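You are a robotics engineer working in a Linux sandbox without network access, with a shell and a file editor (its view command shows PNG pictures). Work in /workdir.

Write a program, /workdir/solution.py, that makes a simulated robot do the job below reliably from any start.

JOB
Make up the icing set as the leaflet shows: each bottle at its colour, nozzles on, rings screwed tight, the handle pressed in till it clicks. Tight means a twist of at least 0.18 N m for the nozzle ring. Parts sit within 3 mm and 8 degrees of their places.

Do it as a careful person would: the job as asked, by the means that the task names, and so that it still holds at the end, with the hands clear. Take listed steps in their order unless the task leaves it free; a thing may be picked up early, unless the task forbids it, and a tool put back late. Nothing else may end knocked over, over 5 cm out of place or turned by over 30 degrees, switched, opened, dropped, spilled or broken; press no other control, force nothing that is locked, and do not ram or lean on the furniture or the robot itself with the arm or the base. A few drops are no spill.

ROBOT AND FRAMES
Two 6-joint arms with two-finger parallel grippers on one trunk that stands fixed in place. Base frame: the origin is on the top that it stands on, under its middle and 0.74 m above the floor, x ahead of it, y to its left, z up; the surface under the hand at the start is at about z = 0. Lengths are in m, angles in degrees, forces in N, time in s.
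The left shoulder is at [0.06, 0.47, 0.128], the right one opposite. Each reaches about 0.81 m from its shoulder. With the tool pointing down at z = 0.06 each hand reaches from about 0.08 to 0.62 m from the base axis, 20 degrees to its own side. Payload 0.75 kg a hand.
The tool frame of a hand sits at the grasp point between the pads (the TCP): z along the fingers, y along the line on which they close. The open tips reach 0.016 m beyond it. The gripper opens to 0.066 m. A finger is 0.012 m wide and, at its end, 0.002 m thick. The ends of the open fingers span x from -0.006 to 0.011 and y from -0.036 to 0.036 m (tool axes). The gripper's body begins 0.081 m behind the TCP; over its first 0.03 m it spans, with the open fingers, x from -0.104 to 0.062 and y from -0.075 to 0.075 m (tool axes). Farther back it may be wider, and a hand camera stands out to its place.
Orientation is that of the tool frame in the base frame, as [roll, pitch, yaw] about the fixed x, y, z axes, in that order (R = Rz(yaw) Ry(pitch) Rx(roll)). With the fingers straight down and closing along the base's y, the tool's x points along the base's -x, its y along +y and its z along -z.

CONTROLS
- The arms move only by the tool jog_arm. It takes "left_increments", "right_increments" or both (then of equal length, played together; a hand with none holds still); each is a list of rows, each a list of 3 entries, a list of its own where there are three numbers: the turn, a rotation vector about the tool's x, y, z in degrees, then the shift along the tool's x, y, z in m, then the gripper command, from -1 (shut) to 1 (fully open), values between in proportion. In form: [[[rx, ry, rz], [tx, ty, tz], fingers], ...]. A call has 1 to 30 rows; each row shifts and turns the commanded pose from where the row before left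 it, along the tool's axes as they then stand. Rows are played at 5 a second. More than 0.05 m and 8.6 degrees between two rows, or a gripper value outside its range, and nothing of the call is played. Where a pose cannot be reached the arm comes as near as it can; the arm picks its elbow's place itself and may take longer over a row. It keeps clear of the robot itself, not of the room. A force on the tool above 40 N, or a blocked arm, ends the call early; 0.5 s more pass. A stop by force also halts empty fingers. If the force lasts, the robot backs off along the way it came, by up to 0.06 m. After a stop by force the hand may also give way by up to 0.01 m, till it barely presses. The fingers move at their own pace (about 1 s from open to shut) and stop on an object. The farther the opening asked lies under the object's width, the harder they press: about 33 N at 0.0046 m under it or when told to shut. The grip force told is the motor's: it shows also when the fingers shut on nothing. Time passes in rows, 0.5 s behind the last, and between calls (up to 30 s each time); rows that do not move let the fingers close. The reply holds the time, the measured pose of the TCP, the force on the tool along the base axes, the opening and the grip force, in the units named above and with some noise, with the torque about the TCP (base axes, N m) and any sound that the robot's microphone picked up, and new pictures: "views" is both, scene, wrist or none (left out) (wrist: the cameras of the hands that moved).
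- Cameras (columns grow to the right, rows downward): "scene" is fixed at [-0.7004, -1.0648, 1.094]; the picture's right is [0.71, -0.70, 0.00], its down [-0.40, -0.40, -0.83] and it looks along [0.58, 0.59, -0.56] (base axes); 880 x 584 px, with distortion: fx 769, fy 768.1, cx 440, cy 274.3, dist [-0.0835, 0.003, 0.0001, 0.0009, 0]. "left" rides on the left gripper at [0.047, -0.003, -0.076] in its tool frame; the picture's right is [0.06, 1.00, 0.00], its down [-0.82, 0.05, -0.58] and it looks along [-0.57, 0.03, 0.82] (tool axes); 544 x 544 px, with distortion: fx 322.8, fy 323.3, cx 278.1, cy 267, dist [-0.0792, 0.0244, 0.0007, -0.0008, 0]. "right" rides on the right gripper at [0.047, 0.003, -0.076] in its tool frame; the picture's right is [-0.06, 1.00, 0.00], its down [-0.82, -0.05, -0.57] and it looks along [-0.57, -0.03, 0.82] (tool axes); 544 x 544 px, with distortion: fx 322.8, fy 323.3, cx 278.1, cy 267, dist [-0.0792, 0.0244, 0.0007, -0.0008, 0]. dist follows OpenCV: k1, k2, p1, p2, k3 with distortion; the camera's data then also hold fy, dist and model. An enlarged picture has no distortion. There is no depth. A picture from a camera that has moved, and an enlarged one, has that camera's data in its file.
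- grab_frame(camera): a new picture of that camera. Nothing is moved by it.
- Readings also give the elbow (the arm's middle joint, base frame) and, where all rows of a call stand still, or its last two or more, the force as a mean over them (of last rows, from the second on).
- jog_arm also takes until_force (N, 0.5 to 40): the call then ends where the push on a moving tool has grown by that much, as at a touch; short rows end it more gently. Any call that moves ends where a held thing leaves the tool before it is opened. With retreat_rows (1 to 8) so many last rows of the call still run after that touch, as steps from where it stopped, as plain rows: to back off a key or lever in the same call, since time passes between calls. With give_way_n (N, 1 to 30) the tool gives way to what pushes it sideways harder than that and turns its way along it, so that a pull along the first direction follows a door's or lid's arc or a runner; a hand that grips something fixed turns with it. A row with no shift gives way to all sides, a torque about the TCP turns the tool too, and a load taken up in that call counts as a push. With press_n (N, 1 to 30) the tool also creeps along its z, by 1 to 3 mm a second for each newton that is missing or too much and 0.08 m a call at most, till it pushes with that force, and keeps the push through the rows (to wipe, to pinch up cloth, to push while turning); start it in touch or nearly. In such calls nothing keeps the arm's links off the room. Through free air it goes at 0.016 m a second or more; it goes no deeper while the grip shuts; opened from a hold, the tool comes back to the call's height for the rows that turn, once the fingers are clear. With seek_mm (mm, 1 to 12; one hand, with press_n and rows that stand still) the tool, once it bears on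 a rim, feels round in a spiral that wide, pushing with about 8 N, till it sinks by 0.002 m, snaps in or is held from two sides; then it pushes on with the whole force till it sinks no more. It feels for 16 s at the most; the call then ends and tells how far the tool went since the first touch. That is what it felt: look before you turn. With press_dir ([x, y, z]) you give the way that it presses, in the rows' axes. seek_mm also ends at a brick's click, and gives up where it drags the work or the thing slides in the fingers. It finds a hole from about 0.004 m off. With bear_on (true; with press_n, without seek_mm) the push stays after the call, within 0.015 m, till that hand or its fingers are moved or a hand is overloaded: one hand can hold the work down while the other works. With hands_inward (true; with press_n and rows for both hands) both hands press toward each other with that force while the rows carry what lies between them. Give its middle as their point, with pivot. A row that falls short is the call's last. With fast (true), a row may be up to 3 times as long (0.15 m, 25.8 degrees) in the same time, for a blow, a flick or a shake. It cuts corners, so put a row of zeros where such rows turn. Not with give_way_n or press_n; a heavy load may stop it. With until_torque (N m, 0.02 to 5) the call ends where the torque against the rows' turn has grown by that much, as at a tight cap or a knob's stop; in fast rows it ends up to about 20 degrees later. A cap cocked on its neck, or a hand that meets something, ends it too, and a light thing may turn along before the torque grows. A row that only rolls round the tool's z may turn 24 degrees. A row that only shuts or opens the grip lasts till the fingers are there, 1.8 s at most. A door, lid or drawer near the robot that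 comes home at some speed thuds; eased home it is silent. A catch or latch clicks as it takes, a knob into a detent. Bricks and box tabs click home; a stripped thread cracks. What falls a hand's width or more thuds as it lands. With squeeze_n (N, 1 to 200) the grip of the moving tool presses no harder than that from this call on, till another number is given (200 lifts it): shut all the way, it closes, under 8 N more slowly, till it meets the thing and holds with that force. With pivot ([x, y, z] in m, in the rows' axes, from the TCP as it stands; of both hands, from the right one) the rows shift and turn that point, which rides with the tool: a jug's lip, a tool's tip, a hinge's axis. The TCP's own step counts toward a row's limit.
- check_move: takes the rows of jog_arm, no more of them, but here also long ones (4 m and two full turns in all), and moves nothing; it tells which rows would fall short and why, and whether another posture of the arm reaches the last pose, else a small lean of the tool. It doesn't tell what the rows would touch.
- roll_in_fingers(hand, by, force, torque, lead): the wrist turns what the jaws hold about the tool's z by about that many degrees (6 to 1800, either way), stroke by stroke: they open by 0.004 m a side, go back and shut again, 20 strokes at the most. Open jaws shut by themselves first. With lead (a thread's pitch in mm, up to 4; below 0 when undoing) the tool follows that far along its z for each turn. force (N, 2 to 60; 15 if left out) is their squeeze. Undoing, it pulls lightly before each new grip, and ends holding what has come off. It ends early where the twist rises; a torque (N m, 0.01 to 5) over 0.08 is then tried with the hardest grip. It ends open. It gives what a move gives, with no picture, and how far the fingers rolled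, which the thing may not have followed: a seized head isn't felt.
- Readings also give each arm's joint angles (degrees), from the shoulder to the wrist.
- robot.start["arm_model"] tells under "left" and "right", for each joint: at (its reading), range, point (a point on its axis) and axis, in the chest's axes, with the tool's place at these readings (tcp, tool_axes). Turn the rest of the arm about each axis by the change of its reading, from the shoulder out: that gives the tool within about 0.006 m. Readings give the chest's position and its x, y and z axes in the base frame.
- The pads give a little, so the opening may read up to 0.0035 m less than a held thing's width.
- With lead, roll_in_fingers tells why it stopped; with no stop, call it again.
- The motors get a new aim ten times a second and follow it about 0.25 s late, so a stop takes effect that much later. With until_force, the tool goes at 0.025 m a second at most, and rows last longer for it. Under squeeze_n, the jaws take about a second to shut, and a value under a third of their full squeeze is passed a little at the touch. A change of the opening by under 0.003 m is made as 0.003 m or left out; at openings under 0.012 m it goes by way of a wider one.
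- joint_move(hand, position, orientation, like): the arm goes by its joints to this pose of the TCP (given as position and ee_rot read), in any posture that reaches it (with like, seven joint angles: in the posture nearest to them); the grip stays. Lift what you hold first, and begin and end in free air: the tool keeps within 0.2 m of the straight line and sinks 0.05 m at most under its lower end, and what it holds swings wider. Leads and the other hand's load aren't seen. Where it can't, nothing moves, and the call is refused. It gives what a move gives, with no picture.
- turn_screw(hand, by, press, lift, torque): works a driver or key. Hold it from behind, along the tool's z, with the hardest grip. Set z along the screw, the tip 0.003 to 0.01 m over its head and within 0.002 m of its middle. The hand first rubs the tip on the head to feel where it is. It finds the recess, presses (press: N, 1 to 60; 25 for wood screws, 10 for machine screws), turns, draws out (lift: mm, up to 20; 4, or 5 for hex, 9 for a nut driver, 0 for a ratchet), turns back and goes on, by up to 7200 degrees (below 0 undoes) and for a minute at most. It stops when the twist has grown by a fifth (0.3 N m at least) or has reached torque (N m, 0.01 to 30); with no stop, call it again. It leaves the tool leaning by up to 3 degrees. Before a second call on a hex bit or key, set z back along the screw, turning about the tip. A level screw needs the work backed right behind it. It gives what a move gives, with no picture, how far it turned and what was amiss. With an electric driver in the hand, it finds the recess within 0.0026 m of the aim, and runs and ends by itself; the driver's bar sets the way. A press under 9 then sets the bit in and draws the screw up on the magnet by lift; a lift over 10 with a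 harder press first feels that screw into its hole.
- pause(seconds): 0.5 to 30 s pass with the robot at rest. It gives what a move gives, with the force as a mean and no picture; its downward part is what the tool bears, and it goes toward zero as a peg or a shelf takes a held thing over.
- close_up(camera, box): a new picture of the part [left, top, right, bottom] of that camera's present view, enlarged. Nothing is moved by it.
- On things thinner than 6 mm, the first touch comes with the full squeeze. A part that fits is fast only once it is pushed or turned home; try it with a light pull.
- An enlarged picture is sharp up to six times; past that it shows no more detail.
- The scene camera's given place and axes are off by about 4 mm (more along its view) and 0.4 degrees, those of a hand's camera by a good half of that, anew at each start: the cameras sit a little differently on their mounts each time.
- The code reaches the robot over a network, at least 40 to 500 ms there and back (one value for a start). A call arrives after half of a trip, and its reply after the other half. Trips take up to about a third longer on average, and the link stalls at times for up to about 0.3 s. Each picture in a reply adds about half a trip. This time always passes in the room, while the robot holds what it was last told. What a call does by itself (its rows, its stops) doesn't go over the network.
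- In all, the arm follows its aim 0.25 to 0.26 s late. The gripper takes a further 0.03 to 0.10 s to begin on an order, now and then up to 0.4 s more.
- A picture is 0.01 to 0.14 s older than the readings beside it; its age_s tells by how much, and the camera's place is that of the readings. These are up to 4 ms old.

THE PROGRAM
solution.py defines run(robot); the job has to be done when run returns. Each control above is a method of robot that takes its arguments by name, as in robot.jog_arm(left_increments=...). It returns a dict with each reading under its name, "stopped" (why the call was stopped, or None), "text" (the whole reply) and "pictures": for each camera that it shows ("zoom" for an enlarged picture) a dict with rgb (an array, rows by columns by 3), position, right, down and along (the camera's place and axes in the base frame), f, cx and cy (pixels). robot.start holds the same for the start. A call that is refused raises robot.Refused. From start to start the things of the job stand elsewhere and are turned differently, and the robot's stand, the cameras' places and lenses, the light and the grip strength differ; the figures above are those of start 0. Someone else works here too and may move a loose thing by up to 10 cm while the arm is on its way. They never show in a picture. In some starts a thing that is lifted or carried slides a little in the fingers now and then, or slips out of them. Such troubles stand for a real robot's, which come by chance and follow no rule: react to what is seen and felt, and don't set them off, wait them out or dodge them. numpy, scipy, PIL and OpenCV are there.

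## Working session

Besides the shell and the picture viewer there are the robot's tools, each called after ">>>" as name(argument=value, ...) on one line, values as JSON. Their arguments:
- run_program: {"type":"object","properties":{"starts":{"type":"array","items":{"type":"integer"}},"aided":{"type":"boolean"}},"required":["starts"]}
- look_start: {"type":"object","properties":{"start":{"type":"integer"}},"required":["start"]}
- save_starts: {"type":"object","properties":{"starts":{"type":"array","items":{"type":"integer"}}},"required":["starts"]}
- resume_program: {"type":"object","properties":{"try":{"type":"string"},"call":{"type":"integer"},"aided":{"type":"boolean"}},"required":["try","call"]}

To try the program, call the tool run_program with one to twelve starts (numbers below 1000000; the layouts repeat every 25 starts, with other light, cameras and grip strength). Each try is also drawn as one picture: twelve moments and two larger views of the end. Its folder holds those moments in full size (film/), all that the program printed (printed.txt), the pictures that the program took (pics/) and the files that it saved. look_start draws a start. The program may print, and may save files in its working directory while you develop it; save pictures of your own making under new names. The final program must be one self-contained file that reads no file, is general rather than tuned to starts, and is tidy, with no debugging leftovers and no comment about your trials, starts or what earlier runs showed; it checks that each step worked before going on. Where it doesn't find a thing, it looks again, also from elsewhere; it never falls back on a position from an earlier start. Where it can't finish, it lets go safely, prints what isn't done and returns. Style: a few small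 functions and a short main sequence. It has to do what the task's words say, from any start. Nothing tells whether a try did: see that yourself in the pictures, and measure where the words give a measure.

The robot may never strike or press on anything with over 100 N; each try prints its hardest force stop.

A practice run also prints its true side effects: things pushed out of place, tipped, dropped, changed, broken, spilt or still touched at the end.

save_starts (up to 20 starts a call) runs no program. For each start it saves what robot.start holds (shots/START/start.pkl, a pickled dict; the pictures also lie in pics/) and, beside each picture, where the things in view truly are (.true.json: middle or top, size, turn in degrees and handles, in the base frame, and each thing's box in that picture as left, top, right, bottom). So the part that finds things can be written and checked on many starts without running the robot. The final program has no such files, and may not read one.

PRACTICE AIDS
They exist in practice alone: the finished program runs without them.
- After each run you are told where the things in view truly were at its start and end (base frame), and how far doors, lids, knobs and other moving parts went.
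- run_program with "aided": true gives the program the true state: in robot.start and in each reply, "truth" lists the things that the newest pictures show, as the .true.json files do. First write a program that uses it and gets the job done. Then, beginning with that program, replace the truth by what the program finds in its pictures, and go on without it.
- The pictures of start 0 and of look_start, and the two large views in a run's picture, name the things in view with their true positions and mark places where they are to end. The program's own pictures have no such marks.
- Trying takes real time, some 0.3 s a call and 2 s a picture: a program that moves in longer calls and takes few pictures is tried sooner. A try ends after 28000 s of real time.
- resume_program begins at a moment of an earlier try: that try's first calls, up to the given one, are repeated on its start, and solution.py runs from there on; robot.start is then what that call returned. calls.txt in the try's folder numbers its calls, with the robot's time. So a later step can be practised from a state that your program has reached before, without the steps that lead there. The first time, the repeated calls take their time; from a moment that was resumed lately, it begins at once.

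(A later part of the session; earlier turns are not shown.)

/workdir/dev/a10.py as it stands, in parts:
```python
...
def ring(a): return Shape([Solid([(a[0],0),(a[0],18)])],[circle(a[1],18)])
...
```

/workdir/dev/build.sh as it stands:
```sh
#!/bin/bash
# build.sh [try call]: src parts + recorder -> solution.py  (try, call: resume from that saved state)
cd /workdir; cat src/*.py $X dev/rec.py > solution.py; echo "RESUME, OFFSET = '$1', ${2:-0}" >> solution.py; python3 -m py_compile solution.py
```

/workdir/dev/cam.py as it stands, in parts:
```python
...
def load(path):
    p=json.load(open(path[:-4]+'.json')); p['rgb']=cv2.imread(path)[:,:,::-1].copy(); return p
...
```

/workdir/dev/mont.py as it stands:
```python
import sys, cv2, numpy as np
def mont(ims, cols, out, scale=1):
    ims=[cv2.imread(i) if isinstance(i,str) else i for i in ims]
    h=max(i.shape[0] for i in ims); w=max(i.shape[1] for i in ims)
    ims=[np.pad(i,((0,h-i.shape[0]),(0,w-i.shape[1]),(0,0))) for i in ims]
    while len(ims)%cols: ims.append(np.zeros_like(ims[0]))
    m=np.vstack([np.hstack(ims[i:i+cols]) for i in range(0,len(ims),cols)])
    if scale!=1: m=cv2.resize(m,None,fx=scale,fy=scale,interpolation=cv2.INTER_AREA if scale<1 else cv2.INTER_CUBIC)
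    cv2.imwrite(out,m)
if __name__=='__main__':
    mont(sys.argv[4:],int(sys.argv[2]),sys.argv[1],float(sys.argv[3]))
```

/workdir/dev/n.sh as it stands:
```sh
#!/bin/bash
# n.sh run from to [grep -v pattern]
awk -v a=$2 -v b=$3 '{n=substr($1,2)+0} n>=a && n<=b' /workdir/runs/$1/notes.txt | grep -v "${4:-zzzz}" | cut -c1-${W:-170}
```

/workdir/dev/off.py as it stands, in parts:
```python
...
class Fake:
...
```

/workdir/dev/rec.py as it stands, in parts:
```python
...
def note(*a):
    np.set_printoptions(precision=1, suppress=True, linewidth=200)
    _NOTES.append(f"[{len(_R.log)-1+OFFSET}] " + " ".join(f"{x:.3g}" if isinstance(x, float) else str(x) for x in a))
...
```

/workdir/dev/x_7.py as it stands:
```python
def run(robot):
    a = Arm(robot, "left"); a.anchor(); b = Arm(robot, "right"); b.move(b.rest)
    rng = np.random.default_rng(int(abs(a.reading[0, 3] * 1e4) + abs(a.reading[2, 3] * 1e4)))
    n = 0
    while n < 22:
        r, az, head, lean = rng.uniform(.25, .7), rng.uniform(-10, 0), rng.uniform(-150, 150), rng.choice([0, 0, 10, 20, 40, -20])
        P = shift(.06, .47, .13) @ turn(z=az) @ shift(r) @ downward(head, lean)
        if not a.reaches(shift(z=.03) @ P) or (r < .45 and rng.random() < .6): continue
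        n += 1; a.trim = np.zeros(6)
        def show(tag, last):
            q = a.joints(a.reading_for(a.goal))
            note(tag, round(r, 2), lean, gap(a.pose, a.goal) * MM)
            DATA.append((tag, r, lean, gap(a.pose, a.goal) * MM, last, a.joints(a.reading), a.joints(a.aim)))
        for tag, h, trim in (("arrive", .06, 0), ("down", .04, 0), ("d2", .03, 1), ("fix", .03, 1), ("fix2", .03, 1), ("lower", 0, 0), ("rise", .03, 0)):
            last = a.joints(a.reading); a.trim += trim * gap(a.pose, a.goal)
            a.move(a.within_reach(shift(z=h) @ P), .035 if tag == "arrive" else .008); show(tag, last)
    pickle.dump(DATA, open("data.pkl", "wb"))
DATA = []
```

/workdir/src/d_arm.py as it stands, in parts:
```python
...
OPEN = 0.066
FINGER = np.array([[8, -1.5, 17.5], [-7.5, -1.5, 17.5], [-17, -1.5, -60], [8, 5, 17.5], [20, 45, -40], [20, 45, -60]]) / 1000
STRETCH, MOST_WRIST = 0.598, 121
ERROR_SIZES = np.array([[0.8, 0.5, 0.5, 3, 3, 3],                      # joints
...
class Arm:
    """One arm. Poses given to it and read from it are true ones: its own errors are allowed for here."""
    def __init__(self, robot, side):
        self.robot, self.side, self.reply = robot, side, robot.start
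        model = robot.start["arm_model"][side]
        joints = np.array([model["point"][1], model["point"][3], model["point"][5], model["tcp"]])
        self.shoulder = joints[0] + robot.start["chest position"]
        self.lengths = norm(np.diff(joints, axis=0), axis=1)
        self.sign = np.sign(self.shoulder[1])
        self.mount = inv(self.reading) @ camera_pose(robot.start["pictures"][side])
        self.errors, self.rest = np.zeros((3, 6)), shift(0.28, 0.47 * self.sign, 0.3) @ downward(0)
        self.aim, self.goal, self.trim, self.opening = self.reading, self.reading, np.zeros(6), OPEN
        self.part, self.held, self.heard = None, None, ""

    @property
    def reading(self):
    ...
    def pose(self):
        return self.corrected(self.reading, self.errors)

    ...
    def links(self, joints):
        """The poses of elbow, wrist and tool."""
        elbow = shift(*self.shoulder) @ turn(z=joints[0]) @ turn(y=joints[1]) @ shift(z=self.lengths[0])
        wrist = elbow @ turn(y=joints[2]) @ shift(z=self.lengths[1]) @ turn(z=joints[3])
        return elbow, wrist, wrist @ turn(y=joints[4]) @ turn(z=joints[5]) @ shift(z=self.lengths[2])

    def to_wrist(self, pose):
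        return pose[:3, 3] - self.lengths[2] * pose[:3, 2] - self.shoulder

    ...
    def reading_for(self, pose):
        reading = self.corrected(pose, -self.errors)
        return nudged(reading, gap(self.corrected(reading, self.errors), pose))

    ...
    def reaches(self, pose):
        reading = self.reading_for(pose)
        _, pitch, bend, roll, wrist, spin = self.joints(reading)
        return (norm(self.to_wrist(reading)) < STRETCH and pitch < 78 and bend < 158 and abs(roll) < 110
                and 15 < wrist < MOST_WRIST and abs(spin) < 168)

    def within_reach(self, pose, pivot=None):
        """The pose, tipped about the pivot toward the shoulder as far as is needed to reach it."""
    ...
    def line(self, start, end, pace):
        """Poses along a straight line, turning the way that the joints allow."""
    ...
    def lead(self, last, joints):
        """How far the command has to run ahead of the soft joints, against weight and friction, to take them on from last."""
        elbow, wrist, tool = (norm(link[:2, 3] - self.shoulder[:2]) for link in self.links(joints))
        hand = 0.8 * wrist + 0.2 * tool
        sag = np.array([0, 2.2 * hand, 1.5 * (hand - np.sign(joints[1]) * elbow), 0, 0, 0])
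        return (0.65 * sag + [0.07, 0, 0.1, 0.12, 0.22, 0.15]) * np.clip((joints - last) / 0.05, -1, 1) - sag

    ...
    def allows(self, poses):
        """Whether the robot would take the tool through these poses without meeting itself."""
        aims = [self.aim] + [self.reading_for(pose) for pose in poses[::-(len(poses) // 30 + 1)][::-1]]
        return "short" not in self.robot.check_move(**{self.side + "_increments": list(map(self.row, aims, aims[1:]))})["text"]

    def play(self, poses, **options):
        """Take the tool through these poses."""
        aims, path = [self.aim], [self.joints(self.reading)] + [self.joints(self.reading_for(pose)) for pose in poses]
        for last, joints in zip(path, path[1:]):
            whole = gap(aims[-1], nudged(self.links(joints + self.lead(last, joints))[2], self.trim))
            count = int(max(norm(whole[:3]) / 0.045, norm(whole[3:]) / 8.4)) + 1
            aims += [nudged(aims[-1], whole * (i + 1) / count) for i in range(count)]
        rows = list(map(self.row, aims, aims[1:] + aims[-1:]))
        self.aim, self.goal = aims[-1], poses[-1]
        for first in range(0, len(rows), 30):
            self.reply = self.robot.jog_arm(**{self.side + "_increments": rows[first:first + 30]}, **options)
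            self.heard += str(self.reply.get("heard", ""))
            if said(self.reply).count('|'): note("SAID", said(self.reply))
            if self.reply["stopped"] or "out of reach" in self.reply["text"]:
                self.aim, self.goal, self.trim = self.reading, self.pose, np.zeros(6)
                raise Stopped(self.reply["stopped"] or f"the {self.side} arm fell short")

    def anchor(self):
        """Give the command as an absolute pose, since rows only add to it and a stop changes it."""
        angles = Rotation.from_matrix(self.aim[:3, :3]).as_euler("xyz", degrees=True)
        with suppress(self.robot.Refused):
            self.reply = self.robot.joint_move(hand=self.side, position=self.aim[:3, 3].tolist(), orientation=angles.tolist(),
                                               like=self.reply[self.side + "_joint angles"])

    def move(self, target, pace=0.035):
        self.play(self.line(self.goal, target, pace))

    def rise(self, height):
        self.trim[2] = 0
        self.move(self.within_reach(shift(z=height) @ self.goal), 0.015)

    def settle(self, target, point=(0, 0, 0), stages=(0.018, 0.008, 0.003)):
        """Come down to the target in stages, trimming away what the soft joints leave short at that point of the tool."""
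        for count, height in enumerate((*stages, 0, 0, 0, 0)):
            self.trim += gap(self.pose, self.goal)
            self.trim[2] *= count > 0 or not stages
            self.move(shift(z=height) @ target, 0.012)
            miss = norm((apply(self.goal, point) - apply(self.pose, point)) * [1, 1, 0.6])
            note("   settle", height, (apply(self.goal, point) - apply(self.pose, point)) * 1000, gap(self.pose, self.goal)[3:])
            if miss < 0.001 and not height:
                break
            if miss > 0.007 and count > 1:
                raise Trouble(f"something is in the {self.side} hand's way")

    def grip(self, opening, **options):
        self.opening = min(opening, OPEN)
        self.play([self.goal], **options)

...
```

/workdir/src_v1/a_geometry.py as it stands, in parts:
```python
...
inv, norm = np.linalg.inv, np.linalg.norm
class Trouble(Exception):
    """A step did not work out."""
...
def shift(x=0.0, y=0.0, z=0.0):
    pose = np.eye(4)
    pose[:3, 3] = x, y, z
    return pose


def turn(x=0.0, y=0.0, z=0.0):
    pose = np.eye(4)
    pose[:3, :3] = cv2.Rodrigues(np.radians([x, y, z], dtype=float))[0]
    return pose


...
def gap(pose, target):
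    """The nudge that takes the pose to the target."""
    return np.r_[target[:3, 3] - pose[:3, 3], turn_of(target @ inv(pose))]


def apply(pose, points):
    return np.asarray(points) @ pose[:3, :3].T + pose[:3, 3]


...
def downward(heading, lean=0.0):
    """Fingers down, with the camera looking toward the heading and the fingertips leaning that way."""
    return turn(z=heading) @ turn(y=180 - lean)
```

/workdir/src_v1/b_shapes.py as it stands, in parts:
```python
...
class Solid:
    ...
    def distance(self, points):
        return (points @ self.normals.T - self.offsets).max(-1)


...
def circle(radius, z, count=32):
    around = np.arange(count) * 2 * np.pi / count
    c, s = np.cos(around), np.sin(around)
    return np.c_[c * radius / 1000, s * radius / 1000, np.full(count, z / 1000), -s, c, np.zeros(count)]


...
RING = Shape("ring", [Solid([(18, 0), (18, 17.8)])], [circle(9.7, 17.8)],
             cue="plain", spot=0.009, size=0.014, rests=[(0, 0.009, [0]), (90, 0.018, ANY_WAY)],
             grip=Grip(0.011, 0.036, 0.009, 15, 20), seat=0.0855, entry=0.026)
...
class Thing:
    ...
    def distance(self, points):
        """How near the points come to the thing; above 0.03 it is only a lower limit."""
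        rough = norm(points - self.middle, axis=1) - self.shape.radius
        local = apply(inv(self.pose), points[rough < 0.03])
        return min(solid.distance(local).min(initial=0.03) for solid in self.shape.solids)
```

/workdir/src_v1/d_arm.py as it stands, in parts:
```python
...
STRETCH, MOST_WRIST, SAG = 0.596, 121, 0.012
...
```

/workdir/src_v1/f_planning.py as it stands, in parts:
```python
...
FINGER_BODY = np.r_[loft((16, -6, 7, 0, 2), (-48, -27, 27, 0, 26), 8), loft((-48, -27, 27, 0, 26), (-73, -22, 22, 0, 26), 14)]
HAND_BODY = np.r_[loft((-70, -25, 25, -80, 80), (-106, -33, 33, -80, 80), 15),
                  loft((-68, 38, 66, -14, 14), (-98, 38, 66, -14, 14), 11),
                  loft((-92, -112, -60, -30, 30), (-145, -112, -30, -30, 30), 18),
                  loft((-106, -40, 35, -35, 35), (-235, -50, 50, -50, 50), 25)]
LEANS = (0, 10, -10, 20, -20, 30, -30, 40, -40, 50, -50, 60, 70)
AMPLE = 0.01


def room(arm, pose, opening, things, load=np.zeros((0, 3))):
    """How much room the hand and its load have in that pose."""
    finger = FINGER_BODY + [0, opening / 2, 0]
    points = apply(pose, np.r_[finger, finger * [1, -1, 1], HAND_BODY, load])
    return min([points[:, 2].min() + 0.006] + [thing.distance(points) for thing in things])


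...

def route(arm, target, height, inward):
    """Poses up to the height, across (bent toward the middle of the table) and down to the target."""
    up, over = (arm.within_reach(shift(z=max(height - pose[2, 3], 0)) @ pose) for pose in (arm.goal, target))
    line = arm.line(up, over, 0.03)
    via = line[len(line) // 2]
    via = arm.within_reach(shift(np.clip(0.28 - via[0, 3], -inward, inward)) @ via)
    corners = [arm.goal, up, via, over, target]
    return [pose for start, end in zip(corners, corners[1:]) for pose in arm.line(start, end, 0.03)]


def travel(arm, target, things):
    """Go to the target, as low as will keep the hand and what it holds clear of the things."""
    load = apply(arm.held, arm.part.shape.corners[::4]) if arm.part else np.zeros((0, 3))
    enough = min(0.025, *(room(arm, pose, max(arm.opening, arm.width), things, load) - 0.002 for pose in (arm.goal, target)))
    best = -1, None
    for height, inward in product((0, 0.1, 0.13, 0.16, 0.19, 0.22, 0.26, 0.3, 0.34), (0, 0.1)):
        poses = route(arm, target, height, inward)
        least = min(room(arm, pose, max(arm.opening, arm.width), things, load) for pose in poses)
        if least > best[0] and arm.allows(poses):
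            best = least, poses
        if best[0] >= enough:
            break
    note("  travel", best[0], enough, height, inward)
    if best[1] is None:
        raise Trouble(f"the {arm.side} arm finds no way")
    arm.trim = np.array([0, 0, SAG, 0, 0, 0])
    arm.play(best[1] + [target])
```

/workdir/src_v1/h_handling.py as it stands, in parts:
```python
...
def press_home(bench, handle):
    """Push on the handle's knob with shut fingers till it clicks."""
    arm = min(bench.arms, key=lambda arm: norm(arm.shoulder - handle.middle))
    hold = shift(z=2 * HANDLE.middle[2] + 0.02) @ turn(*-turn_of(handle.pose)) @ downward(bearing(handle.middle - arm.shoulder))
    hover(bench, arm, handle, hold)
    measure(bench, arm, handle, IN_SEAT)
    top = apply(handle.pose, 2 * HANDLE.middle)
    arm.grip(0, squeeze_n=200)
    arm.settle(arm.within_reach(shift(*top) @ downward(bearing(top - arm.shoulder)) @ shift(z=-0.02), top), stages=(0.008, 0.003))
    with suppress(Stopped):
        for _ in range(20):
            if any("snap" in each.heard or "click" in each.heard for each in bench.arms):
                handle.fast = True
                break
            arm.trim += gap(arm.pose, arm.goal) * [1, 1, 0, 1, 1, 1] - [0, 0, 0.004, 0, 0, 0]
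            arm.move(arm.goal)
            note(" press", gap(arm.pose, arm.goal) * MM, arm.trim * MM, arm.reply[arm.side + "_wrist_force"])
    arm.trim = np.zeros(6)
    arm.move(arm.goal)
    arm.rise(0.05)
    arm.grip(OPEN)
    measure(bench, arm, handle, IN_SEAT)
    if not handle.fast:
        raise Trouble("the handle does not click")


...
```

```bash
cd /workdir && cat > dev/ff.py <<'E'
exec(open('/workdir/dev/off.py').read())
np.set_printoptions(precision=2)
D=sum([pickle.load(open(f,'rb')) for f in glob.glob(f'/workdir/runs/{sys.argv[1]}_*/data.pkl')],[])
for tag in dict.fromkeys(d[0] for d in D):
    g=np.array([d[3] for d in D if d[0]==tag])
    print(f'{tag:8s} xy',np.percentile(norm(g[:,:2],axis=1),[50,90,100]),'z',np.percentile(g[:,2],[0,10,50,90,100]),'rot',np.percentile(norm(g[:,3:],axis=1),[50,100]))
a=Arm(Fake('021_start0'),'left')
img=np.full((800,1500,3),255,np.uint8)
for j in range(6):
    rows=[]
    for tag,r,lean,g,last,m,c in D:
        if tag=='arrive' or abs(m[j]-last[j])<.4: continue
        u=turn(z=m[0])[:3,0]; e,w,t=[(l[:3,3]-a.shoulder)@u for l in a.links(m)]
        x={1:[1,w,t-w,e],2:[1,w-e,t-w],4:[1,t-w]}.get(j,[1])
        rows.append((np.sign(m[j]-last[j]),c[j]-m[j],*x))
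        if j in(1,2,4): cv2.circle(img,(int({1:(.8*w+.2*t)*800,2:500+(.8*w+.2*t-e)*1200,4:1250+(t-w)*1500}[j]),int(200-200*(c[j]-m[j]))),2,(0,0,255) if rows[-1][0]>0 else (0,0,0),-1)
    rows=np.array(rows)
    for s in(1,-1):
        R=rows[rows[:,0]==s] if len(rows) else []
        if len(R)>3: k=np.linalg.lstsq(R[:,2:],R[:,1],rcond=None)[0]; print('J',j+1,s,len(R),k,'sd',(R[:,2:]@k-R[:,1]).std().round(2))
for y in(200,400,600): cv2.line(img,(0,y),(1500,y),(200,200,200))
cv2.imwrite('/tmp/m.png',cv2.resize(img,None,fx=.7,fy=.7,interpolation=cv2.INTER_AREA))
E
python3 dev/ff.py 022
```

```text
arrive   xy [1.09 2.53 4.02] z [-1.7  -0.9   0.45  1.75  3.3 ] rot [0.29 0.76]
down     xy [1.19 2.31 2.96] z [-2.7  -1.5  -0.15  2.15  6.  ] rot [0.3  0.68]
d2       xy [0.67 1.3  1.77] z [-10.3   -1.2    0.35   1.45   3.3 ] rot [0.26 0.63]
fix      xy [0.76 1.49 2.24] z [-4.  -1.3  0.5  1.7  7. ] rot [0.3  0.64]
fix2     xy [0.73 1.51 1.7 ] z [-3.5  -1.3  -0.1   1.35  3.7 ] rot [0.31 0.62]
lower    xy [0.75 1.64 2.4 ] z [-5.5  -2.05 -0.9   0.6   2.  ] rot [0.28 0.71]
rise     xy [0.85 1.54 2.43] z [-2.9  -0.95  0.8   2.8   7.  ] rot [0.31 0.76]
J 2 1 121 [ 0.69 -3.18 -1.4   2.87] sd 0.25
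J 2 -1 70 [ -3.38   7.59  -0.64 -12.01] sd 0.32
J 3 1 220 [ 2.82 -9.61 -0.17] sd 0.52
J 3 -1 81 [ 1.6  -8.42 -1.08] sd 0.65
J 4 1 40 [0.19] sd 0.28
J 4 -1 43 [-0.09] sd 0.26
J 5 1 91 [ 0.16 -0.6 ] sd 0.39
J 5 -1 222 [-0.22 -1.  ] sd 0.3
J 6 1 88 [-0.04] sd 0.31
J 6 -1 96 [-0.29] sd 0.28
```

View /tmp/m.png

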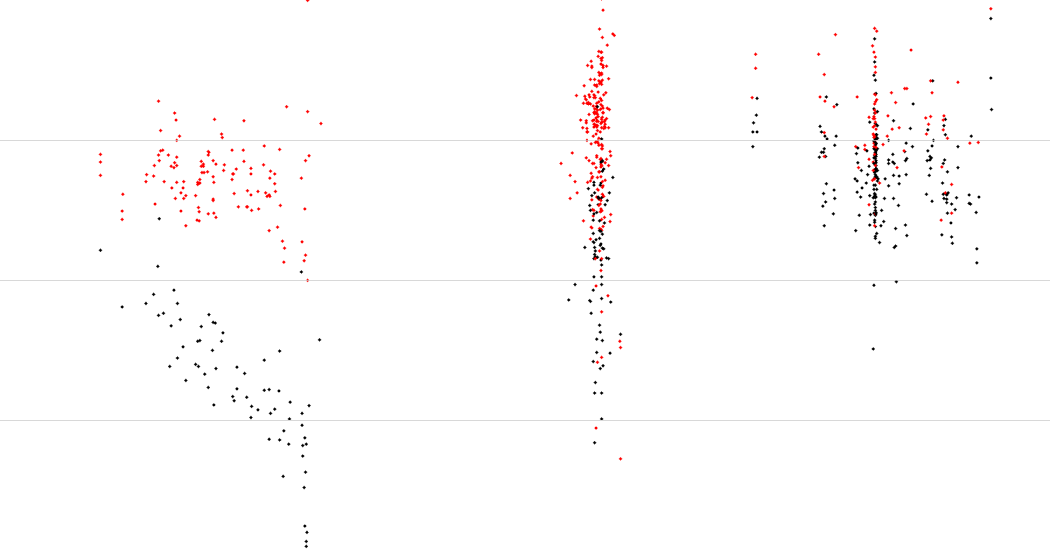

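```bash
cd /workdir && cat > /tmp/t.py <<'E'
exec(open('/workdir/dev/off.py').read())
np.set_printoptions(precision=2)
D=sum([pickle.load(open(f,'rb')) for f in glob.glob(f'/workdir/runs/022_*/data.pkl')],[])
G=[D[i:i+7] for i in range(0,len(D),7)]
G.sort(key=lambda g:g[3][5][2])
for g in G[:24]: print(round(g[0][1],2),g[0][2],'bend',g[3][5][2].round(),'z',np.array([d[3][2] for d in g]).round(1),'x',np.array([d[3][0] for d in g]).round(1))
g=max(G,key=lambda g:abs(g[2][3][2]))
for d in g: print(d[0],d[3][:3],'meas',d[5][[1,2,4]],'lag',(d[6]-d[5])[[1,2,4]])
E
python3 /tmp/t.py
```

```text
0.55 0 bend 20.0 z [ 1.   5.3 -4.5  2.2 -1.  -0.9 -1.8] x [ 2.4  1.4 -0.2  0.4 -0.7 -0.6  0.5]
0.56 10 bend 26.0 z [ 0.5  1.3  1.   0.7 -0.9 -0.6 -2.4] x [-1.  -1.1 -0.5 -0.5  0.9  0.6  1.5]
0.54 0 bend 26.0 z [-1.7  0.2  0.7  0.5 -3.5  0.2 -2.7] x [-0.3 -1.2  0.2  0.1  0.9  0.3  1. ]
0.54 0 bend 28.0 z [-0.5  1.8  0.8 -1.6  1.9  2.   0.2] x [-0.3 -1.   0.7  0.1 -0.2  0.7  0.7]
0.56 -20 bend 30.0 z [ 0.7  3.6 -1.2 -0.5 -0.   0.6 -1.6] x [-0.1 -0.4  0.3 -0.5 -0.6  1.1  0.3]
0.66 40 bend 34.0 z [  3.    6.  -10.3   7.    3.7  -1.    7. ] x [ 2.6  2.8  0.4 -1.1  0.6  0.5  0.8]
0.57 -20 bend 36.0 z [ 3.1  2.7  0.   0.4  1.3 -5.5 -2.9] x [-0.7 -0.3 -0.  -1.  -0.2  0.4  0.7]
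0.52 -20 bend 41.0 z [-0.3  1.2  1.1 -0.1 -2.3 -1.2 -0.8] x [ 1.8 -0.   0.1  0.6 -0.3 -0.1 -0.3]
0.52 0 bend 41.0 z [-0.1  2.2 -0.5 -0.  -0.9  0.6  2.5] x [ 1.4  0.5 -0.2 -0.2  0.6  1.3  1.1]
0.51 0 bend 43.0 z [ 2.7  1.8  0.6 -0.  -0.5 -0.   0.6] x [-1.6 -0.4 -0.8 -0.2  0.4 -0.1 -0. ]
0.47 -20 bend 43.0 z [ 1.1  2.3  1.6 -1.5 -0.4 -2.   4. ] x [ 0.5 -0.1  0.5 -0.1 -0.7  0.   0.5]
0.51 0 bend 45.0 z [ 0.8  2.1 -7.9  6.3 -0.5  1.1  3.5] x [ 4.   2.5 -0.1 -0.8 -0.1  0.1  0.5]
0.49 10 bend 45.0 z [ 0.4  2.2 -1.3  0.3  0.4  0.1 -0.2] x [-1.2 -0.7 -0.3 -0.4  0.1  1.   0.8]
0.51 10 bend 47.0 z [ 0.5  1.3  1.3 -2.6 -2.8  0.   2.2] x [ 0.1 -1.2  0.1  0.2 -0.9 -0.7 -0. ]
0.5 0 bend 49.0 z [ 0.6 -1.2  3.3  0.3 -0.6 -1.1  2.3] x [-0.8 -2.  -0.2 -0.1  0.6  1.5  1.4]
0.5 0 bend 49.0 z [-1.1  0.6  3.2 -4.   1.4 -1.5  1.4] x [-0.9 -1.1  0.8 -0.4  0.1 -0.3 -0.4]
0.47 -20 bend 49.0 z [ 0.7  1.7 -0.5 -0.1 -0.1 -1.2  1. ] x [ 0.4  2.  -0.2  0.1  0.2 -0.7 -0.5]
0.49 10 bend 51.0 z [-0.8  1.   0.5 -1.3 -1.3 -0.9  0.7] x [-0.4 -1.2  0.2  0.3  0.4 -0.3  0.4]
0.45 20 bend 54.0 z [ 0.7  0.9  3.  -1.3 -1.  -2.8  0. ] x [-0.8 -2.2  1.3 -1.4  0.2  0.3  1.4]
0.48 0 bend 56.0 z [ 0.9  1.6 -3.   3.6  3.5 -1.8 -0.3] x [ 0.7  0.8  0.3  0.2  0.1  0.9 -0.9]
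0.54 20 bend 56.0 z [ 3.3 -0.5  1.7  1.6 -1.4 -1.9 -0.2] x [ 2.5  1.7 -1.5  0.7  0.3  1.2  0.7]
0.48 0 bend 58.0 z [-0.4  0.7 -1.5 -0.4  1.2  1.4  2. ] x [-0.  -0.  -0.5 -0.9  0.4  1.   0.5]
0.47 0 bend 59.0 z [-1.1 -1.2  2.4  2.3 -0.6 -2.9 -1.8] x [ 1.6  1.1 -0.9 -0.8  1.3  1.6  0.7]
0.5 20 bend 59.0 z [-0.5 -1.2 -0.4  1.7  1.4 -0.4  0.7] x [-0.4 -0.  -0.1  0.4 -0.3 -0.  -0.5]
arrive [2.58 0.41 3.  ] meas [55.12 27.63 63.28] lag [ 0.23 -2.58  0.75]
down [2.78 1.01 6.  ] meas [54.33 33.5  58.5 ] lag [-1.43 -2.28  0.87]
d2 [  0.38  -0.79 -10.3 ] meas [54.33 32.51 58.56] lag [-0.88 -1.39  0.02]
fix [-1.12 -0.39  7.  ] meas [55.37 33.74 57.22] lag [ 0.12 -1.48  0.44]
fix2 [ 0.58 -0.09  3.7 ] meas [54.97 33.79 57.68] lag [-1.59 -2.74  0.94]
lower [ 0.48 -1.09 -1.  ] meas [54.86 39.04 52.7 ] lag [ 0.15 -1.44  0.22]
rise [ 0.78 -0.29  7.  ] meas [54.91 34.54 57.09] lag [-0.14 -3.46  1.52]
```

```bash
cd /workdir && python3 - <<'E'
s=open('src/d_arm.py').read()
s=s.replace('''        aims, path = [self.aim], [self.joints(self.reading)] + [self.joints(self.reading_for(pose)) for pose in poses]
        for last, joints in zip(path, path[1:]):
''','''        aims, path = [self.aim], [self.joints(self.reading)] * 4 + [self.joints(self.reading_for(pose)) for pose in poses]
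        for last, joints in zip(path, path[4:]):
''')
s=s.replace("(0.65 * sag + [0.07, 0, 0.1, 0.12, 0.22, 0.15])","(0.65 * sag + [0.06, 0, 0.1, 0.12, 0.18, 0.12])")
open('src/d_arm.py','w').write(s)
s=open('dev/x_7.py').read()
s=s.replace("trim * gap(a.pose, a.goal)","trim * gap(a.pose, a.goal) * [.8, .8, .6, .6, .6, .6]").replace("rng.random() < .6","rng.random() < .8")
open('dev/x_7.py','w').write(s)
E
X=dev/x_7.py dev/build.sh
```

```text
(no output)
```

>>> run_program(starts=[0,25], aided=true)

```text
start 0: the program ran to its end; ended at 280 s after 158 calls; force stops 0; side effects: none; picture: runs/023_start0/film.png
truly, at the start (base frame, m): icing caddy middle [0.335, -0.05, 0.031], turned -13.0 degrees; pink icing bottle middle [0.443, -0.365, 0.049], turned -24.0 degrees; star nozzle middle [0.117, 0.038, 0.016], turned -155.0 degrees; yellow icing bottle middle [0.401, 0.175, 0.049], turned 19.0 degrees; star nozzle middle [0.082, 0.082, 0.016], turned -176.0 degrees; blue icing bottle middle [0.451, -0.266, 0.049], turned 81.0 degrees; star nozzle middle [0.324, 0.129, 0.016], turned -48.0 degrees; green icing bottle middle [0.409, 0.294, 0.049], turned 37.0 degrees; star nozzle middle [0.303, 0.21, 0.016], turned 64.0 degrees; nozzle ring middle [0.162, -0.119, 0.009], turned 58.0 degrees; nozzle ring middle [0.232, -0.288, 0.009], turned -106.0 degrees; nozzle ring middle [0.366, -0.209, 0.009], turned -74.0 degrees; nozzle ring middle [0.183, -0.219, 0.009], turned 116.0 degrees; caddy handle middle [0.125, 0.255, 0.012], turned 32.0 degrees; handle block middle [0.139, 0.215, 0.014], turned -99.0 degrees; icing set leaflet middle [0.614, 0.016, 0.133], turned -94.0 degrees
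truly, at the end (base frame, m): icing caddy middle [0.335, -0.05, 0.031], turned -13.0 degrees; pink icing bottle middle [0.443, -0.365, 0.049], turned -24.0 degrees; star nozzle middle [0.117, 0.038, 0.016], turned -155.0 degrees; yellow icing bottle middle [0.401, 0.175, 0.049], turned 19.0 degrees; star nozzle middle [0.082, 0.082, 0.016], turned -176.0 degrees; blue icing bottle middle [0.451, -0.266, 0.049], turned 81.0 degrees; star nozzle middle [0.324, 0.129, 0.016], turned -48.0 degrees; green icing bottle middle [0.409, 0.294, 0.049], turned 37.0 degrees; star nozzle middle [0.303, 0.21, 0.016], turned 64.0 degrees; nozzle ring middle [0.162, -0.119, 0.009], turned 58.0 degrees; nozzle ring middle [0.232, -0.288, 0.009], turned -106.0 degrees; nozzle ring middle [0.366, -0.209, 0.009], turned -74.0 degrees; nozzle ring middle [0.183, -0.219, 0.009], turned 116.0 degrees; caddy handle middle [0.125, 0.255, 0.012], turned 32.0 degrees; icing set leaflet middle [0.614, 0.016, 0.133], turned -94.0 degrees
real 179 cpu 2

start 25: the program ran to its end; ended at 291 s after 158 calls; force stops 0; side effects: none; picture: runs/023_start25/film.png
truly, at the start (base frame, m): icing caddy middle [0.335, -0.05, 0.031], turned -13.0 degrees; pink icing bottle middle [0.443, -0.365, 0.049], turned -24.0 degrees; star nozzle middle [0.117, 0.038, 0.016], turned -155.0 degrees; yellow icing bottle middle [0.401, 0.175, 0.049], turned 19.0 degrees; star nozzle middle [0.082, 0.082, 0.016], turned -176.0 degrees; blue icing bottle middle [0.451, -0.266, 0.049], turned 81.0 degrees; star nozzle middle [0.324, 0.129, 0.016], turned -48.0 degrees; green icing bottle middle [0.409, 0.294, 0.049], turned 37.0 degrees; star nozzle middle [0.303, 0.21, 0.016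], turned 64.0 degrees; nozzle ring middle [0.162, -0.119, 0.009], turned 58.0 degrees; nozzle ring middle [0.232, -0.288, 0.009], turned -106.0 degrees; nozzle ring middle [0.366, -0.209, 0.009], turned -74.0 degrees; nozzle ring middle [0.183, -0.219, 0.009], turned 116.0 degrees; caddy handle middle [0.125, 0.255, 0.012], turned 32.0 degrees; handle block middle [0.139, 0.215, 0.014], turned -99.0 degrees; icing set leaflet middle [0.614, 0.016, 0.133], turned -94.0 degrees
truly, at the end (base frame, m): icing caddy middle [0.335, -0.05, 0.031], turned -13.0 degrees; pink icing bottle middle [0.443, -0.365, 0.049], turned -24.0 degrees; star nozzle middle [0.117, 0.038, 0.016], turned -155.0 degrees; yellow icing bottle middle [0.401, 0.175, 0.049], turned 19.0 degrees; star nozzle middle [0.082, 0.082, 0.016], turned -176.0 degrees; blue icing bottle middle [0.451, -0.266, 0.049], turned 81.0 degrees; star nozzle middle [0.324, 0.129, 0.016], turned -48.0 degrees; green icing bottle middle [0.409, 0.294, 0.049], turned 37.0 degrees; star nozzle middle [0.303, 0.21, 0.016], turned 64.0 degrees; nozzle ring middle [0.162, -0.119, 0.009], turned 58.0 degrees; nozzle ring middle [0.232, -0.288, 0.009], turned -106.0 degrees; nozzle ring middle [0.366, -0.209, 0.009], turned -74.0 degrees; nozzle ring middle [0.183, -0.219, 0.009], turned 116.0 degrees; caddy handle middle [0.125, 0.255, 0.012], turned 32.0 degrees; handle block middle [0.139, 0.215, 0.014], turned -99.0 degrees
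real 179 cpu 2
```

```bash
cd /workdir && python3 dev/ff.py 023 | head -7; sed -i 's/022_/023_/; s/G\[:24\]/G[:14]/' /tmp/t.py; python3 /tmp/t.py
```

```text
arrive   xy [1.2 2.  3.7] z [-2.2  -1.05  0.5   2.27  3.2 ] rot [0.23 0.63]
down     xy [1.02 1.71 2.41] z [-1.5  -0.97  0.15  2.2   4.  ] rot [0.23 0.73]
d2       xy [0.59 0.93 1.35] z [-1.7  -0.74 -0.05  1.57  3.4 ] rot [0.24 0.45]
fix      xy [0.48 0.91 1.66] z [-4.2  -0.77  0.35  1.6   4.  ] rot [0.15 0.5 ]
fix2     xy [0.53 1.06 1.46] z [-3.9  -1.35  0.2   1.1   2.3 ] rot [0.2  0.42]
lower    xy [0.85 1.42 1.62] z [-2.8  -1.98 -0.4   0.2   3.1 ] rot [0.26 0.65]
rise     xy [0.71 1.46 1.8 ] z [-2.9  -0.07  1.4   2.47  5.3 ] rot [0.29 0.56]
0.55 0 bend 19.0 z [-0.7  1.7 -1.  -0.9 -0.9  1.4 -0.1] x [-0.2 -0.8 -0.   0.2  0.2 -0.   1.2]
0.55 0 bend 20.0 z [ 0.7  0.5  3.3 -4.2 -1.7  3.1  0.3] x [-1.2 -1.2 -0.7 -0.2  0.1  0.3  0.3]
0.54 0 bend 25.0 z [ 1.   0.   3.4  1.4  1.  -0.4 -2. ] x [-0.4 -0.1 -0.4 -0.3  0.4 -0.   0.7]
0.6 20 bend 31.0 z [ 0.9  4.   1.6 -0.4 -1.7 -0.3 -2.9] x [-1.3 -1.1 -0.3  0.5 -1.  -0.8 -0.1]
0.66 40 bend 33.0 z [ 1.   3.6  1.6  1.6  1.1 -2.4  1.7] x [ 0.4 -0.1  0.1  0.1  0.1  0.1 -0. ]
0.52 -20 bend 41.0 z [-0.7  2.2 -0.3  2.1 -1.8 -2.8 -2.6] x [ 1.6  0.6  0.3 -0.5 -0.1 -0.1 -1.1]
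0.52 0 bend 42.0 z [-1.2  2.3 -0.4  4.  -3.9 -2.1 -2.9] x [-1.  -0.9  0.5 -0.1  0.3  0.8  0.2]
0.47 -20 bend 43.0 z [ 0.4  2.1  1.3 -3.   1.   0.   0.8] x [-0.1 -0.6  0.6 -0.2 -0.3 -0.2 -1. ]
0.51 0 bend 45.0 z [ 0.1  2.1  0.4  0.5 -0.5 -2.2 -0. ] x [-0.2 -0.8 -0.1  1.5 -0.5 -1.6 -0.4]
0.51 0 bend 45.0 z [ 0.8  2.7  0.9  0.8  0.4 -1.6  2.4] x [-1.1 -0.8  0.5 -0.2 -0.2  0.7  0.1]
0.47 -20 bend 49.0 z [ 3.  -0.   0.8  2.6 -0.2 -0.9  0. ] x [ 1.3 -1.  -0.1 -0.2 -0.   0.7  0.7]
0.5 0 bend 50.0 z [-0.3  2.2 -1.7  0.8  0.6 -1.3  1.7] x [-0.1 -0.3 -0.2  0.3 -1.4 -0.3  0.6]
0.49 10 bend 51.0 z [ 0.   2.1  0.1  0.3  0.2 -1.7  5.3] x [-0.  -0.1 -0.6 -0.5  0.4  1.2  1.3]
0.45 -20 bend 52.0 z [-2.   0.9  0.6  0.3 -0.9 -2.4  0.5] x [-3.7 -2.4  0.2  0.3 -0.8 -0.3  0. ]
arrive [-0.44  0.26  1.  ] meas [ 54.82  18.86 104.39] lag [-0.65 -0.58  0.1 ]
down [-0.14 -0.14  0.  ] meas [ 55.57  21.2  103.23] lag [-0.49  0.07 -0.24]
d2 [-0.44 -0.44  3.4 ] meas [ 55.09  24.71 100.63] lag [-2.58  0.4  -0.45]
fix [-0.34 -0.04  1.4 ] meas [ 54.68  25.07 100.32] lag [-2.5   0.25 -0.28]
fix2 [0.36 0.46 1.  ] meas [ 54.73  24.89 100.66] lag [-2.66  0.1  -0.22]
lower [-0.04  0.46 -0.4 ] meas [53.26 33.1  93.72] lag [-2.59  0.59 -0.58]
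rise [ 0.66  1.26 -2.  ] meas [ 54.1   25.48 100.2 ] lag [-0.51 -0.84  0.2 ]
```

```bash
cd /workdir
python3 - <<'E'
s=open('src/d_arm.py').read()
s=s.replace("STRETCH, MOST_WRIST = 0.598, 121","STRETCH, MOST_WRIST = 0.596, 121")
a=s.index("    def rise(self"); b=s.index("    def grip(self")
s=s[:a]+'''    def rise(self, height):
        self.goal = shift(z=max(self.pose[2, 3] - self.goal[2, 3], 0)) @ self.goal
        self.move(self.within_reach(shift(z=height) @ self.goal), 0.015)

    def settle(self, target, point=(0, 0, 0), by_way_of=0.008):
        """Come down to the target, trimming away what the soft joints leave short at that point of the tool."""
        for height in (by_way_of, 0, 0, 0, 0):
            self.trim += gap(self.pose, self.goal) * [0.8, 0.8, 0.6, 0.6, 0.6, 0.6]
            self.move(self.within_reach(shift(z=height) @ target, apply(shift(z=height) @ target, point)), 0.01)
            miss = norm((apply(self.goal, point) - apply(self.pose, point)) * [1, 1, 0.45])
            note("   settle", height, (apply(self.goal, point) - apply(self.pose, point)) * 1000, gap(self.pose, self.goal)[3:])
            if miss < 0.001 and not height:
                break
            if miss > 0.006:
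                raise Trouble(f"something is in the {self.side} hand's way")

'''+s[b:]
s=s.replace('''        self.part, self.held, self.heard = None, None, ""
''','''        self.part, self.held, self.heard = None, None, ""
        self.anchor()
''')
open('src/d_arm.py','w').write(s)

s=open('src/f_planning.py').read()
a=s.index("def room("); b=s.index("def route(")
s=s[:a]+'''def room(pose, opening, things, load=np.zeros((0, 3))):
    """How much room a hand and its load have in that pose."""
    finger = FINGER_BODY + [0, opening / 2, 0]
    points = apply(pose, np.r_[finger, finger * [1, -1, 1], HAND_BODY, load])
    return min([points[:, 2].min() + 0.006] + [thing.distance(points) for thing in things])


def hold_for(shape, lean):
    """The tool's pose in the frame of a part that it holds."""
    return shift(z=shape.grip.height) @ downward(0, lean) @ shift(z=-shape.grip.depth)


def best_spin(arm, shape, pose, hold, things):
    """Of the turns about its axis that leave a part alike, the one that gives the hand most room: (room, turn)."""
    best, opening = (-1, np.eye(4)), min(shape.grip.width + 0.02, OPEN)
    for by in range(0, 360, shape.grip.every):
        tool = pose @ turn(z=by) @ hold
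        merit = AMPLE if abs(tool[2, 1]) < 0.14 and tool[2, 2] < -0.25 else -1
        strain = 1e-5 * abs(arm.joints(tool)[5]) + 0.02 * max(norm(arm.to_wrist(tool)) - 0.56, 0)
        for rise in (0, 0.05, 0.025, 0.09):
            if merit - strain > best[0]:
                above = shift(z=rise) @ tool
                above = arm.within_reach(above) if rise > 0.05 else above
                merit = min(merit, room(above, opening, things) if arm.reaches(above) else -1)
        if merit - strain > best[0]:
            best = merit - strain, turn(z=by)
    return best


Plan = namedtuple("Plan", "merit part arm hold")


def plan_move(arms, part, goal, things):
    """The arm and the hold with which the part can best be taken to the goal."""
    best = Plan(0, part, None, None)
    for lean, arm in product(LEANS, arms):
        hold, cost = hold_for(part.shape, lean), 5e-5 * abs(lean) + 0.002 * norm(goal[:3, 3] - arm.shoulder)
        if AMPLE - cost > best.merit:
            merit, spin = best_spin(arm, part.shape, part.pose, hold, things)
            if merit - cost > best.merit:
                merit = min(merit, best_spin(arm, part.shape, goal, hold, things)[0])
            if merit - cost > best.merit and arm.allows(route(arm, part.pose @ spin @ hold, 0.2, 0.1)):
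                best = Plan(merit - cost, part, arm, spin @ hold)
    return best


def plan_stroke(arms, ring, things):
    """The arm that can turn the ring farthest in one stroke, and the tool's poses on it in the ring's frame."""
    strokes = []
    for lean, arm in product((0, 4, 10, 20, 30), sorted(arms, key=lambda arm: norm(arm.shoulder - ring.middle))):
        holds = [shift(z=0.003) @ turn(z=-by) @ hold_for(RING, lean) for by in range(0, 720, STROKE_STEP)]
        for free, run in groupby(holds, lambda hold: arm.reaches(ring.pose @ hold) and room(ring.pose @ hold, OPEN, things) > 0.006):
            strokes.append((arm, list(run) * int(free)))
        if max(len(holds) for _, holds in strokes) * STROKE_STEP > 140:
            break
    return max(strokes, key=lambda stroke: len(stroke[1]))


'''+s[b:]
s=s.replace("AMPLE = 0.01","AMPLE, STROKE_STEP = 0.01, 4")
s=s.replace("room(arm, pose","room(pose")
s=s.replace('''    best = -1, None
    for height, inward''','''    best = -1, None
    arm.anchor()
    for height, inward''')
s=s.replace('''    arm.trim = np.array([0, 0, SAG, 0, 0, 0])
    arm.play(best[1] + [target])''','''    arm.trim = np.zeros(6)
    arm.play(best[1])''')
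open('src/f_planning.py','w').write(s)
E
grep -h " free\| twist" runs/020_start[04]/notes.txt | cut -c1-70 | head -40; dev/n.sh 020_start0 812 875 settle | cut -c1-150
```

```text
[527]  free 0.0704 [  1.8   0.2 -12.7  -1.    0.7  -0.7] 35
[537]  free 0.0429 [ 1.9 -0.6  1.2 -0.1  0.  -0.8] 34
[547]  free -0.00288 [ 2.6 -1.8 -5.5 -0.4  0.5 -0.6] 33.7
[554]  free 0.0483 [ 0.7 -0.3 -1.1 -0.1 -0.1 -0.9] 34.3
[565]  twist 0.0354 [-0.2  0.2  0.1 -0.1 -0.1 -1.2] 34.7
[567]  twist 0.0437 [-0.1  0.2  0.1  0.1  0.  -1.3] 34.7
[569]  twist 0.078 [-0.1  0.1  0.1  0.  -0.1 -1.7] 34.7
[571]  twist 0.0638 [-0.1  0.2  0.1  0.  -0.2 -1.4] 34.7
[573]  twist 0.0763 [ 0.2 -0.   0.1  0.2 -0.1 -1.7] 34.7
[575]  twist 0.066 [ 0.2  0.1  0.   0.  -0.2 -1.5] 34.7
[577]  twist 0.0653 [ 0.2  0.2  0.5  0.  -0.3 -1.3] 34.7
[584]  free 0.0225 [ 0.9 -0.5  0.1 -0.  -0.1 -0.4] 34
[591]  free 0.0548 [ 0.3 -0.9 -0.9 -0.  -0.4 -1.1] 34.3
[601]  free 0.0597 [  2.1   0.1 -11.5  -0.8   0.5  -0.5] 35
[612]  twist 0.0796 [-0.3 -0.4  1.6  0.1 -0.  -0.5] 34
[614]  twist 0.0939 [-0.6 -0.6  1.6  0.  -0.2 -1.4] 34
[616]  twist 0.172 [-0.7 -0.8  1.6  0.4 -0.2 -1. ] 34
[618]  twist 0.155 [-0.5 -0.4  1.8 -0.  -0.1 -1.5] 34
[620]  twist 0.32 [-0.7 -0.4  1.7 -0.1 -0.1 -2.4] 34
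[622]  twist 0.323 [-0.7 -0.   1.9  0.1 -0.2 -2.1] 34
[624]  twist 0.314 [-0.9 -0.   1.8  0.2 -0.4 -2.5] 33.7
[635]  twist 0.0304 [-0.3  0.   0.4  0.4 -0.2 -0.8] 34
[637]  twist 0.113 [-0.5 -0.9  2.4  0.3 -0.3 -1.1] 34
[639]  twist 0.373 [-0.5 -0.7  2.5  0.3 -0.1 -2.8] 34
[659]  free 0.0559 [ 0.5 -0.  -1.3 -0.   0.2 -0.6] 34.3
[669]  free 0.0287 [-0.5 -0.2 -0.4  0.1  0.  -0.7] 35
[678]  free 0.0511 [ 0.2 -0.5 -0.4  0.3  0.  -0.5] 34.3
[687]  twist 0.0289 [ 0.   0.1  0.  -0.  -0.  -1.7] 34
[689]  twist 0.0112 [ 0.4  0.3  0.5  0.  -0.  -1.5] 34
[691]  twist 0.201 [ 0.1  0.1  0.6  0.  -0.1 -2.7] 34
[693]  twist 0.315 [ 0.1  0.1  0.6  0.1 -0.1 -3.6] 34
[695]  twist 0.415 [ 0.1  0.1  0.6  0.1 -0.1 -3.8] 34
[714]  free 0.0654 [ 0.6 -0.5 -0.4  0.2  0.2 -0.3] 35
[726]  free 0.0588 [-0.3 -0.3 -0.   0.   0.  -0.4] 33.7
[735]  free 0.0584 [-0.4 -0.   0.7  0.   0.1 -0.5] 34.3
[744]  twist 0.0662 [ 0.1 -0.3  0.   0.   0.1 -1. ] 34.7
[746]  twist 0.274 [ 0.  -0.3  0.2  0.1  0.1 -2.4] 34.7
[748]  twist 0.304 [-0.  -0.2  0.3  0.1  0.  -2.4] 34.7
[750]  twist 0.366 [-0.  -0.2  0.3  0.1  0.1 -2.9] 34.7
[769]  free 0.00306 [ 0.6 -0.3 -0.4 -0.1  0.1 -0.7] 34.3
[813] TAKE handle left 40 0.00654
[814]   travel 0.0248 0.0228 0 0
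[816]   travel 0.03 0.025 0 0
[819]  measure handle 0.979 [-0.4 -0.  -0.5 -0.   0.   0.1] true-est [ 0.8 -1.5 -0.4] tilt 86/86 yaw 32.0 z 0.012
[824]  width 28.6 32.5
[826]  in hand 0.966 [ 0.1 -0.3 -0.2  0.2 -0.2 -0.1] 28.6 true-est [ 0.9 -1.3 -0.6] tilt 87/87 yaw 15.0 z 0.076
[832]   travel 0.03 0.025 0.26 0.1
[834]  in hand 0.925 [ 0.2 -0.1 -0.3 -0.   0.   0. ] 28.6 true-est [ 1.2 -2.6 -0.5] tilt 1/0 yaw 125.0 z 0.176
[834]  caddy 0.975 39 [ 0.5  0.6  0.  -0.  -0.   0. ]
[842]  in hand 0.905 [-0.4  0.   0.1  0.1 -0.1 -0. ] 28.6 true-est [ 1.1 -2.6 -0.8] tilt 1/0 yaw 123.0 z 0.132
[847]  lower [ 0.  -1.4 -1.9  0.   0.3 -0.3] [0.0, -0.1, 3.6]
[848]  lower [-0.6 -0.2 -0.9  0.4  0.6 -0.2] [1.2, -4.2, 7.4]
[849]  in hand 0.966 [ 1.5 -0.  -0.7  0.1  0.7 -0. ] 28.6 true-est [ 0.2 -2.7 -1.2] tilt 1/0 yaw 124.0 z 0.109
[852]  measure handle 0.918 [ 0.2 -0.5 -1.  -0.1 -0.1 -0.1] true-est [ 0.2 -1.7 -1.2] tilt 0/0 yaw 124.0 z 0.109
[852]  placed [ 1.2  0.  -0.5]
[853] STATE  cpu 72 sim 1.28e+03
[854]   travel 0.03 0.025 0 0
[856]   travel 0.0277 0.025 0 0
[858]  measure handle 0.891 [ 0.2  1.9 -0.8  0.6 -0.8 -0. ] true-est [-0.2 -1.2 -0.7] tilt 0/0 yaw 124.0 z 0.109
[865]  press [0.3 0.5 2.8 0.3 0.1 0. ] [-1.2 -2.4  5.2  0.9 -0.5 -0.1] [12.3, 18.8, 5.3]
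[866]  press [ 0.3  0.2  2.7 -0.8  0.3  0.1] [-0.8 -1.9  1.2  1.1 -0.4 -0.1] [10.1, 16.7, 8.1]
[867]  press [ 1.   1.7  0.9 -0.5  0.  -0.3] [-0.5 -1.6 -2.8  0.4 -0.1 -0. ] [-9.7, -15.4, -6.6]
[868]  press [ 0.   1.1  2.7 -0.3  0.1  0.2] [ 0.5  0.1 -6.8 -0.1 -0.1 -0.3] [-8.4, -13.8, -2.8]
[869]  press [-0.8 -0.4  2.3 -0.4  0.2  0.1] [  0.5   1.1 -10.8  -0.4   0.   -0.1] [-8.3, -14.4, 0.9]
[870]  press [-0.7 -0.5  2.3 -0.5  0.2  0. ] [ -0.3   0.7 -14.8  -0.8   0.3   0. ] [-1.1, -1.4, 11.0]
[871]  press [ 0.2 -1.3  2.9 -0.4  0.6 -0.2] [ -0.9   0.2 -18.8  -1.3   0.5   0.1] [5.0, 8.8, 19.1]
[872]  press [ 0.3 -1.4  2.9 -0.5  0.4 -0.1] [ -0.7  -1.1 -22.8  -1.7   1.1  -0.2] [-1.6, -0.6, 15.1]
[873] SAID time_s: 1306.3 | heard: snap
[873]  press [ 0.8  0.6  4.  -0.2 -0.1 -0.2] [ -0.4  -2.5 -26.8  -2.2   1.5  -0.3] [2.1, 4.0, 23.4]
```

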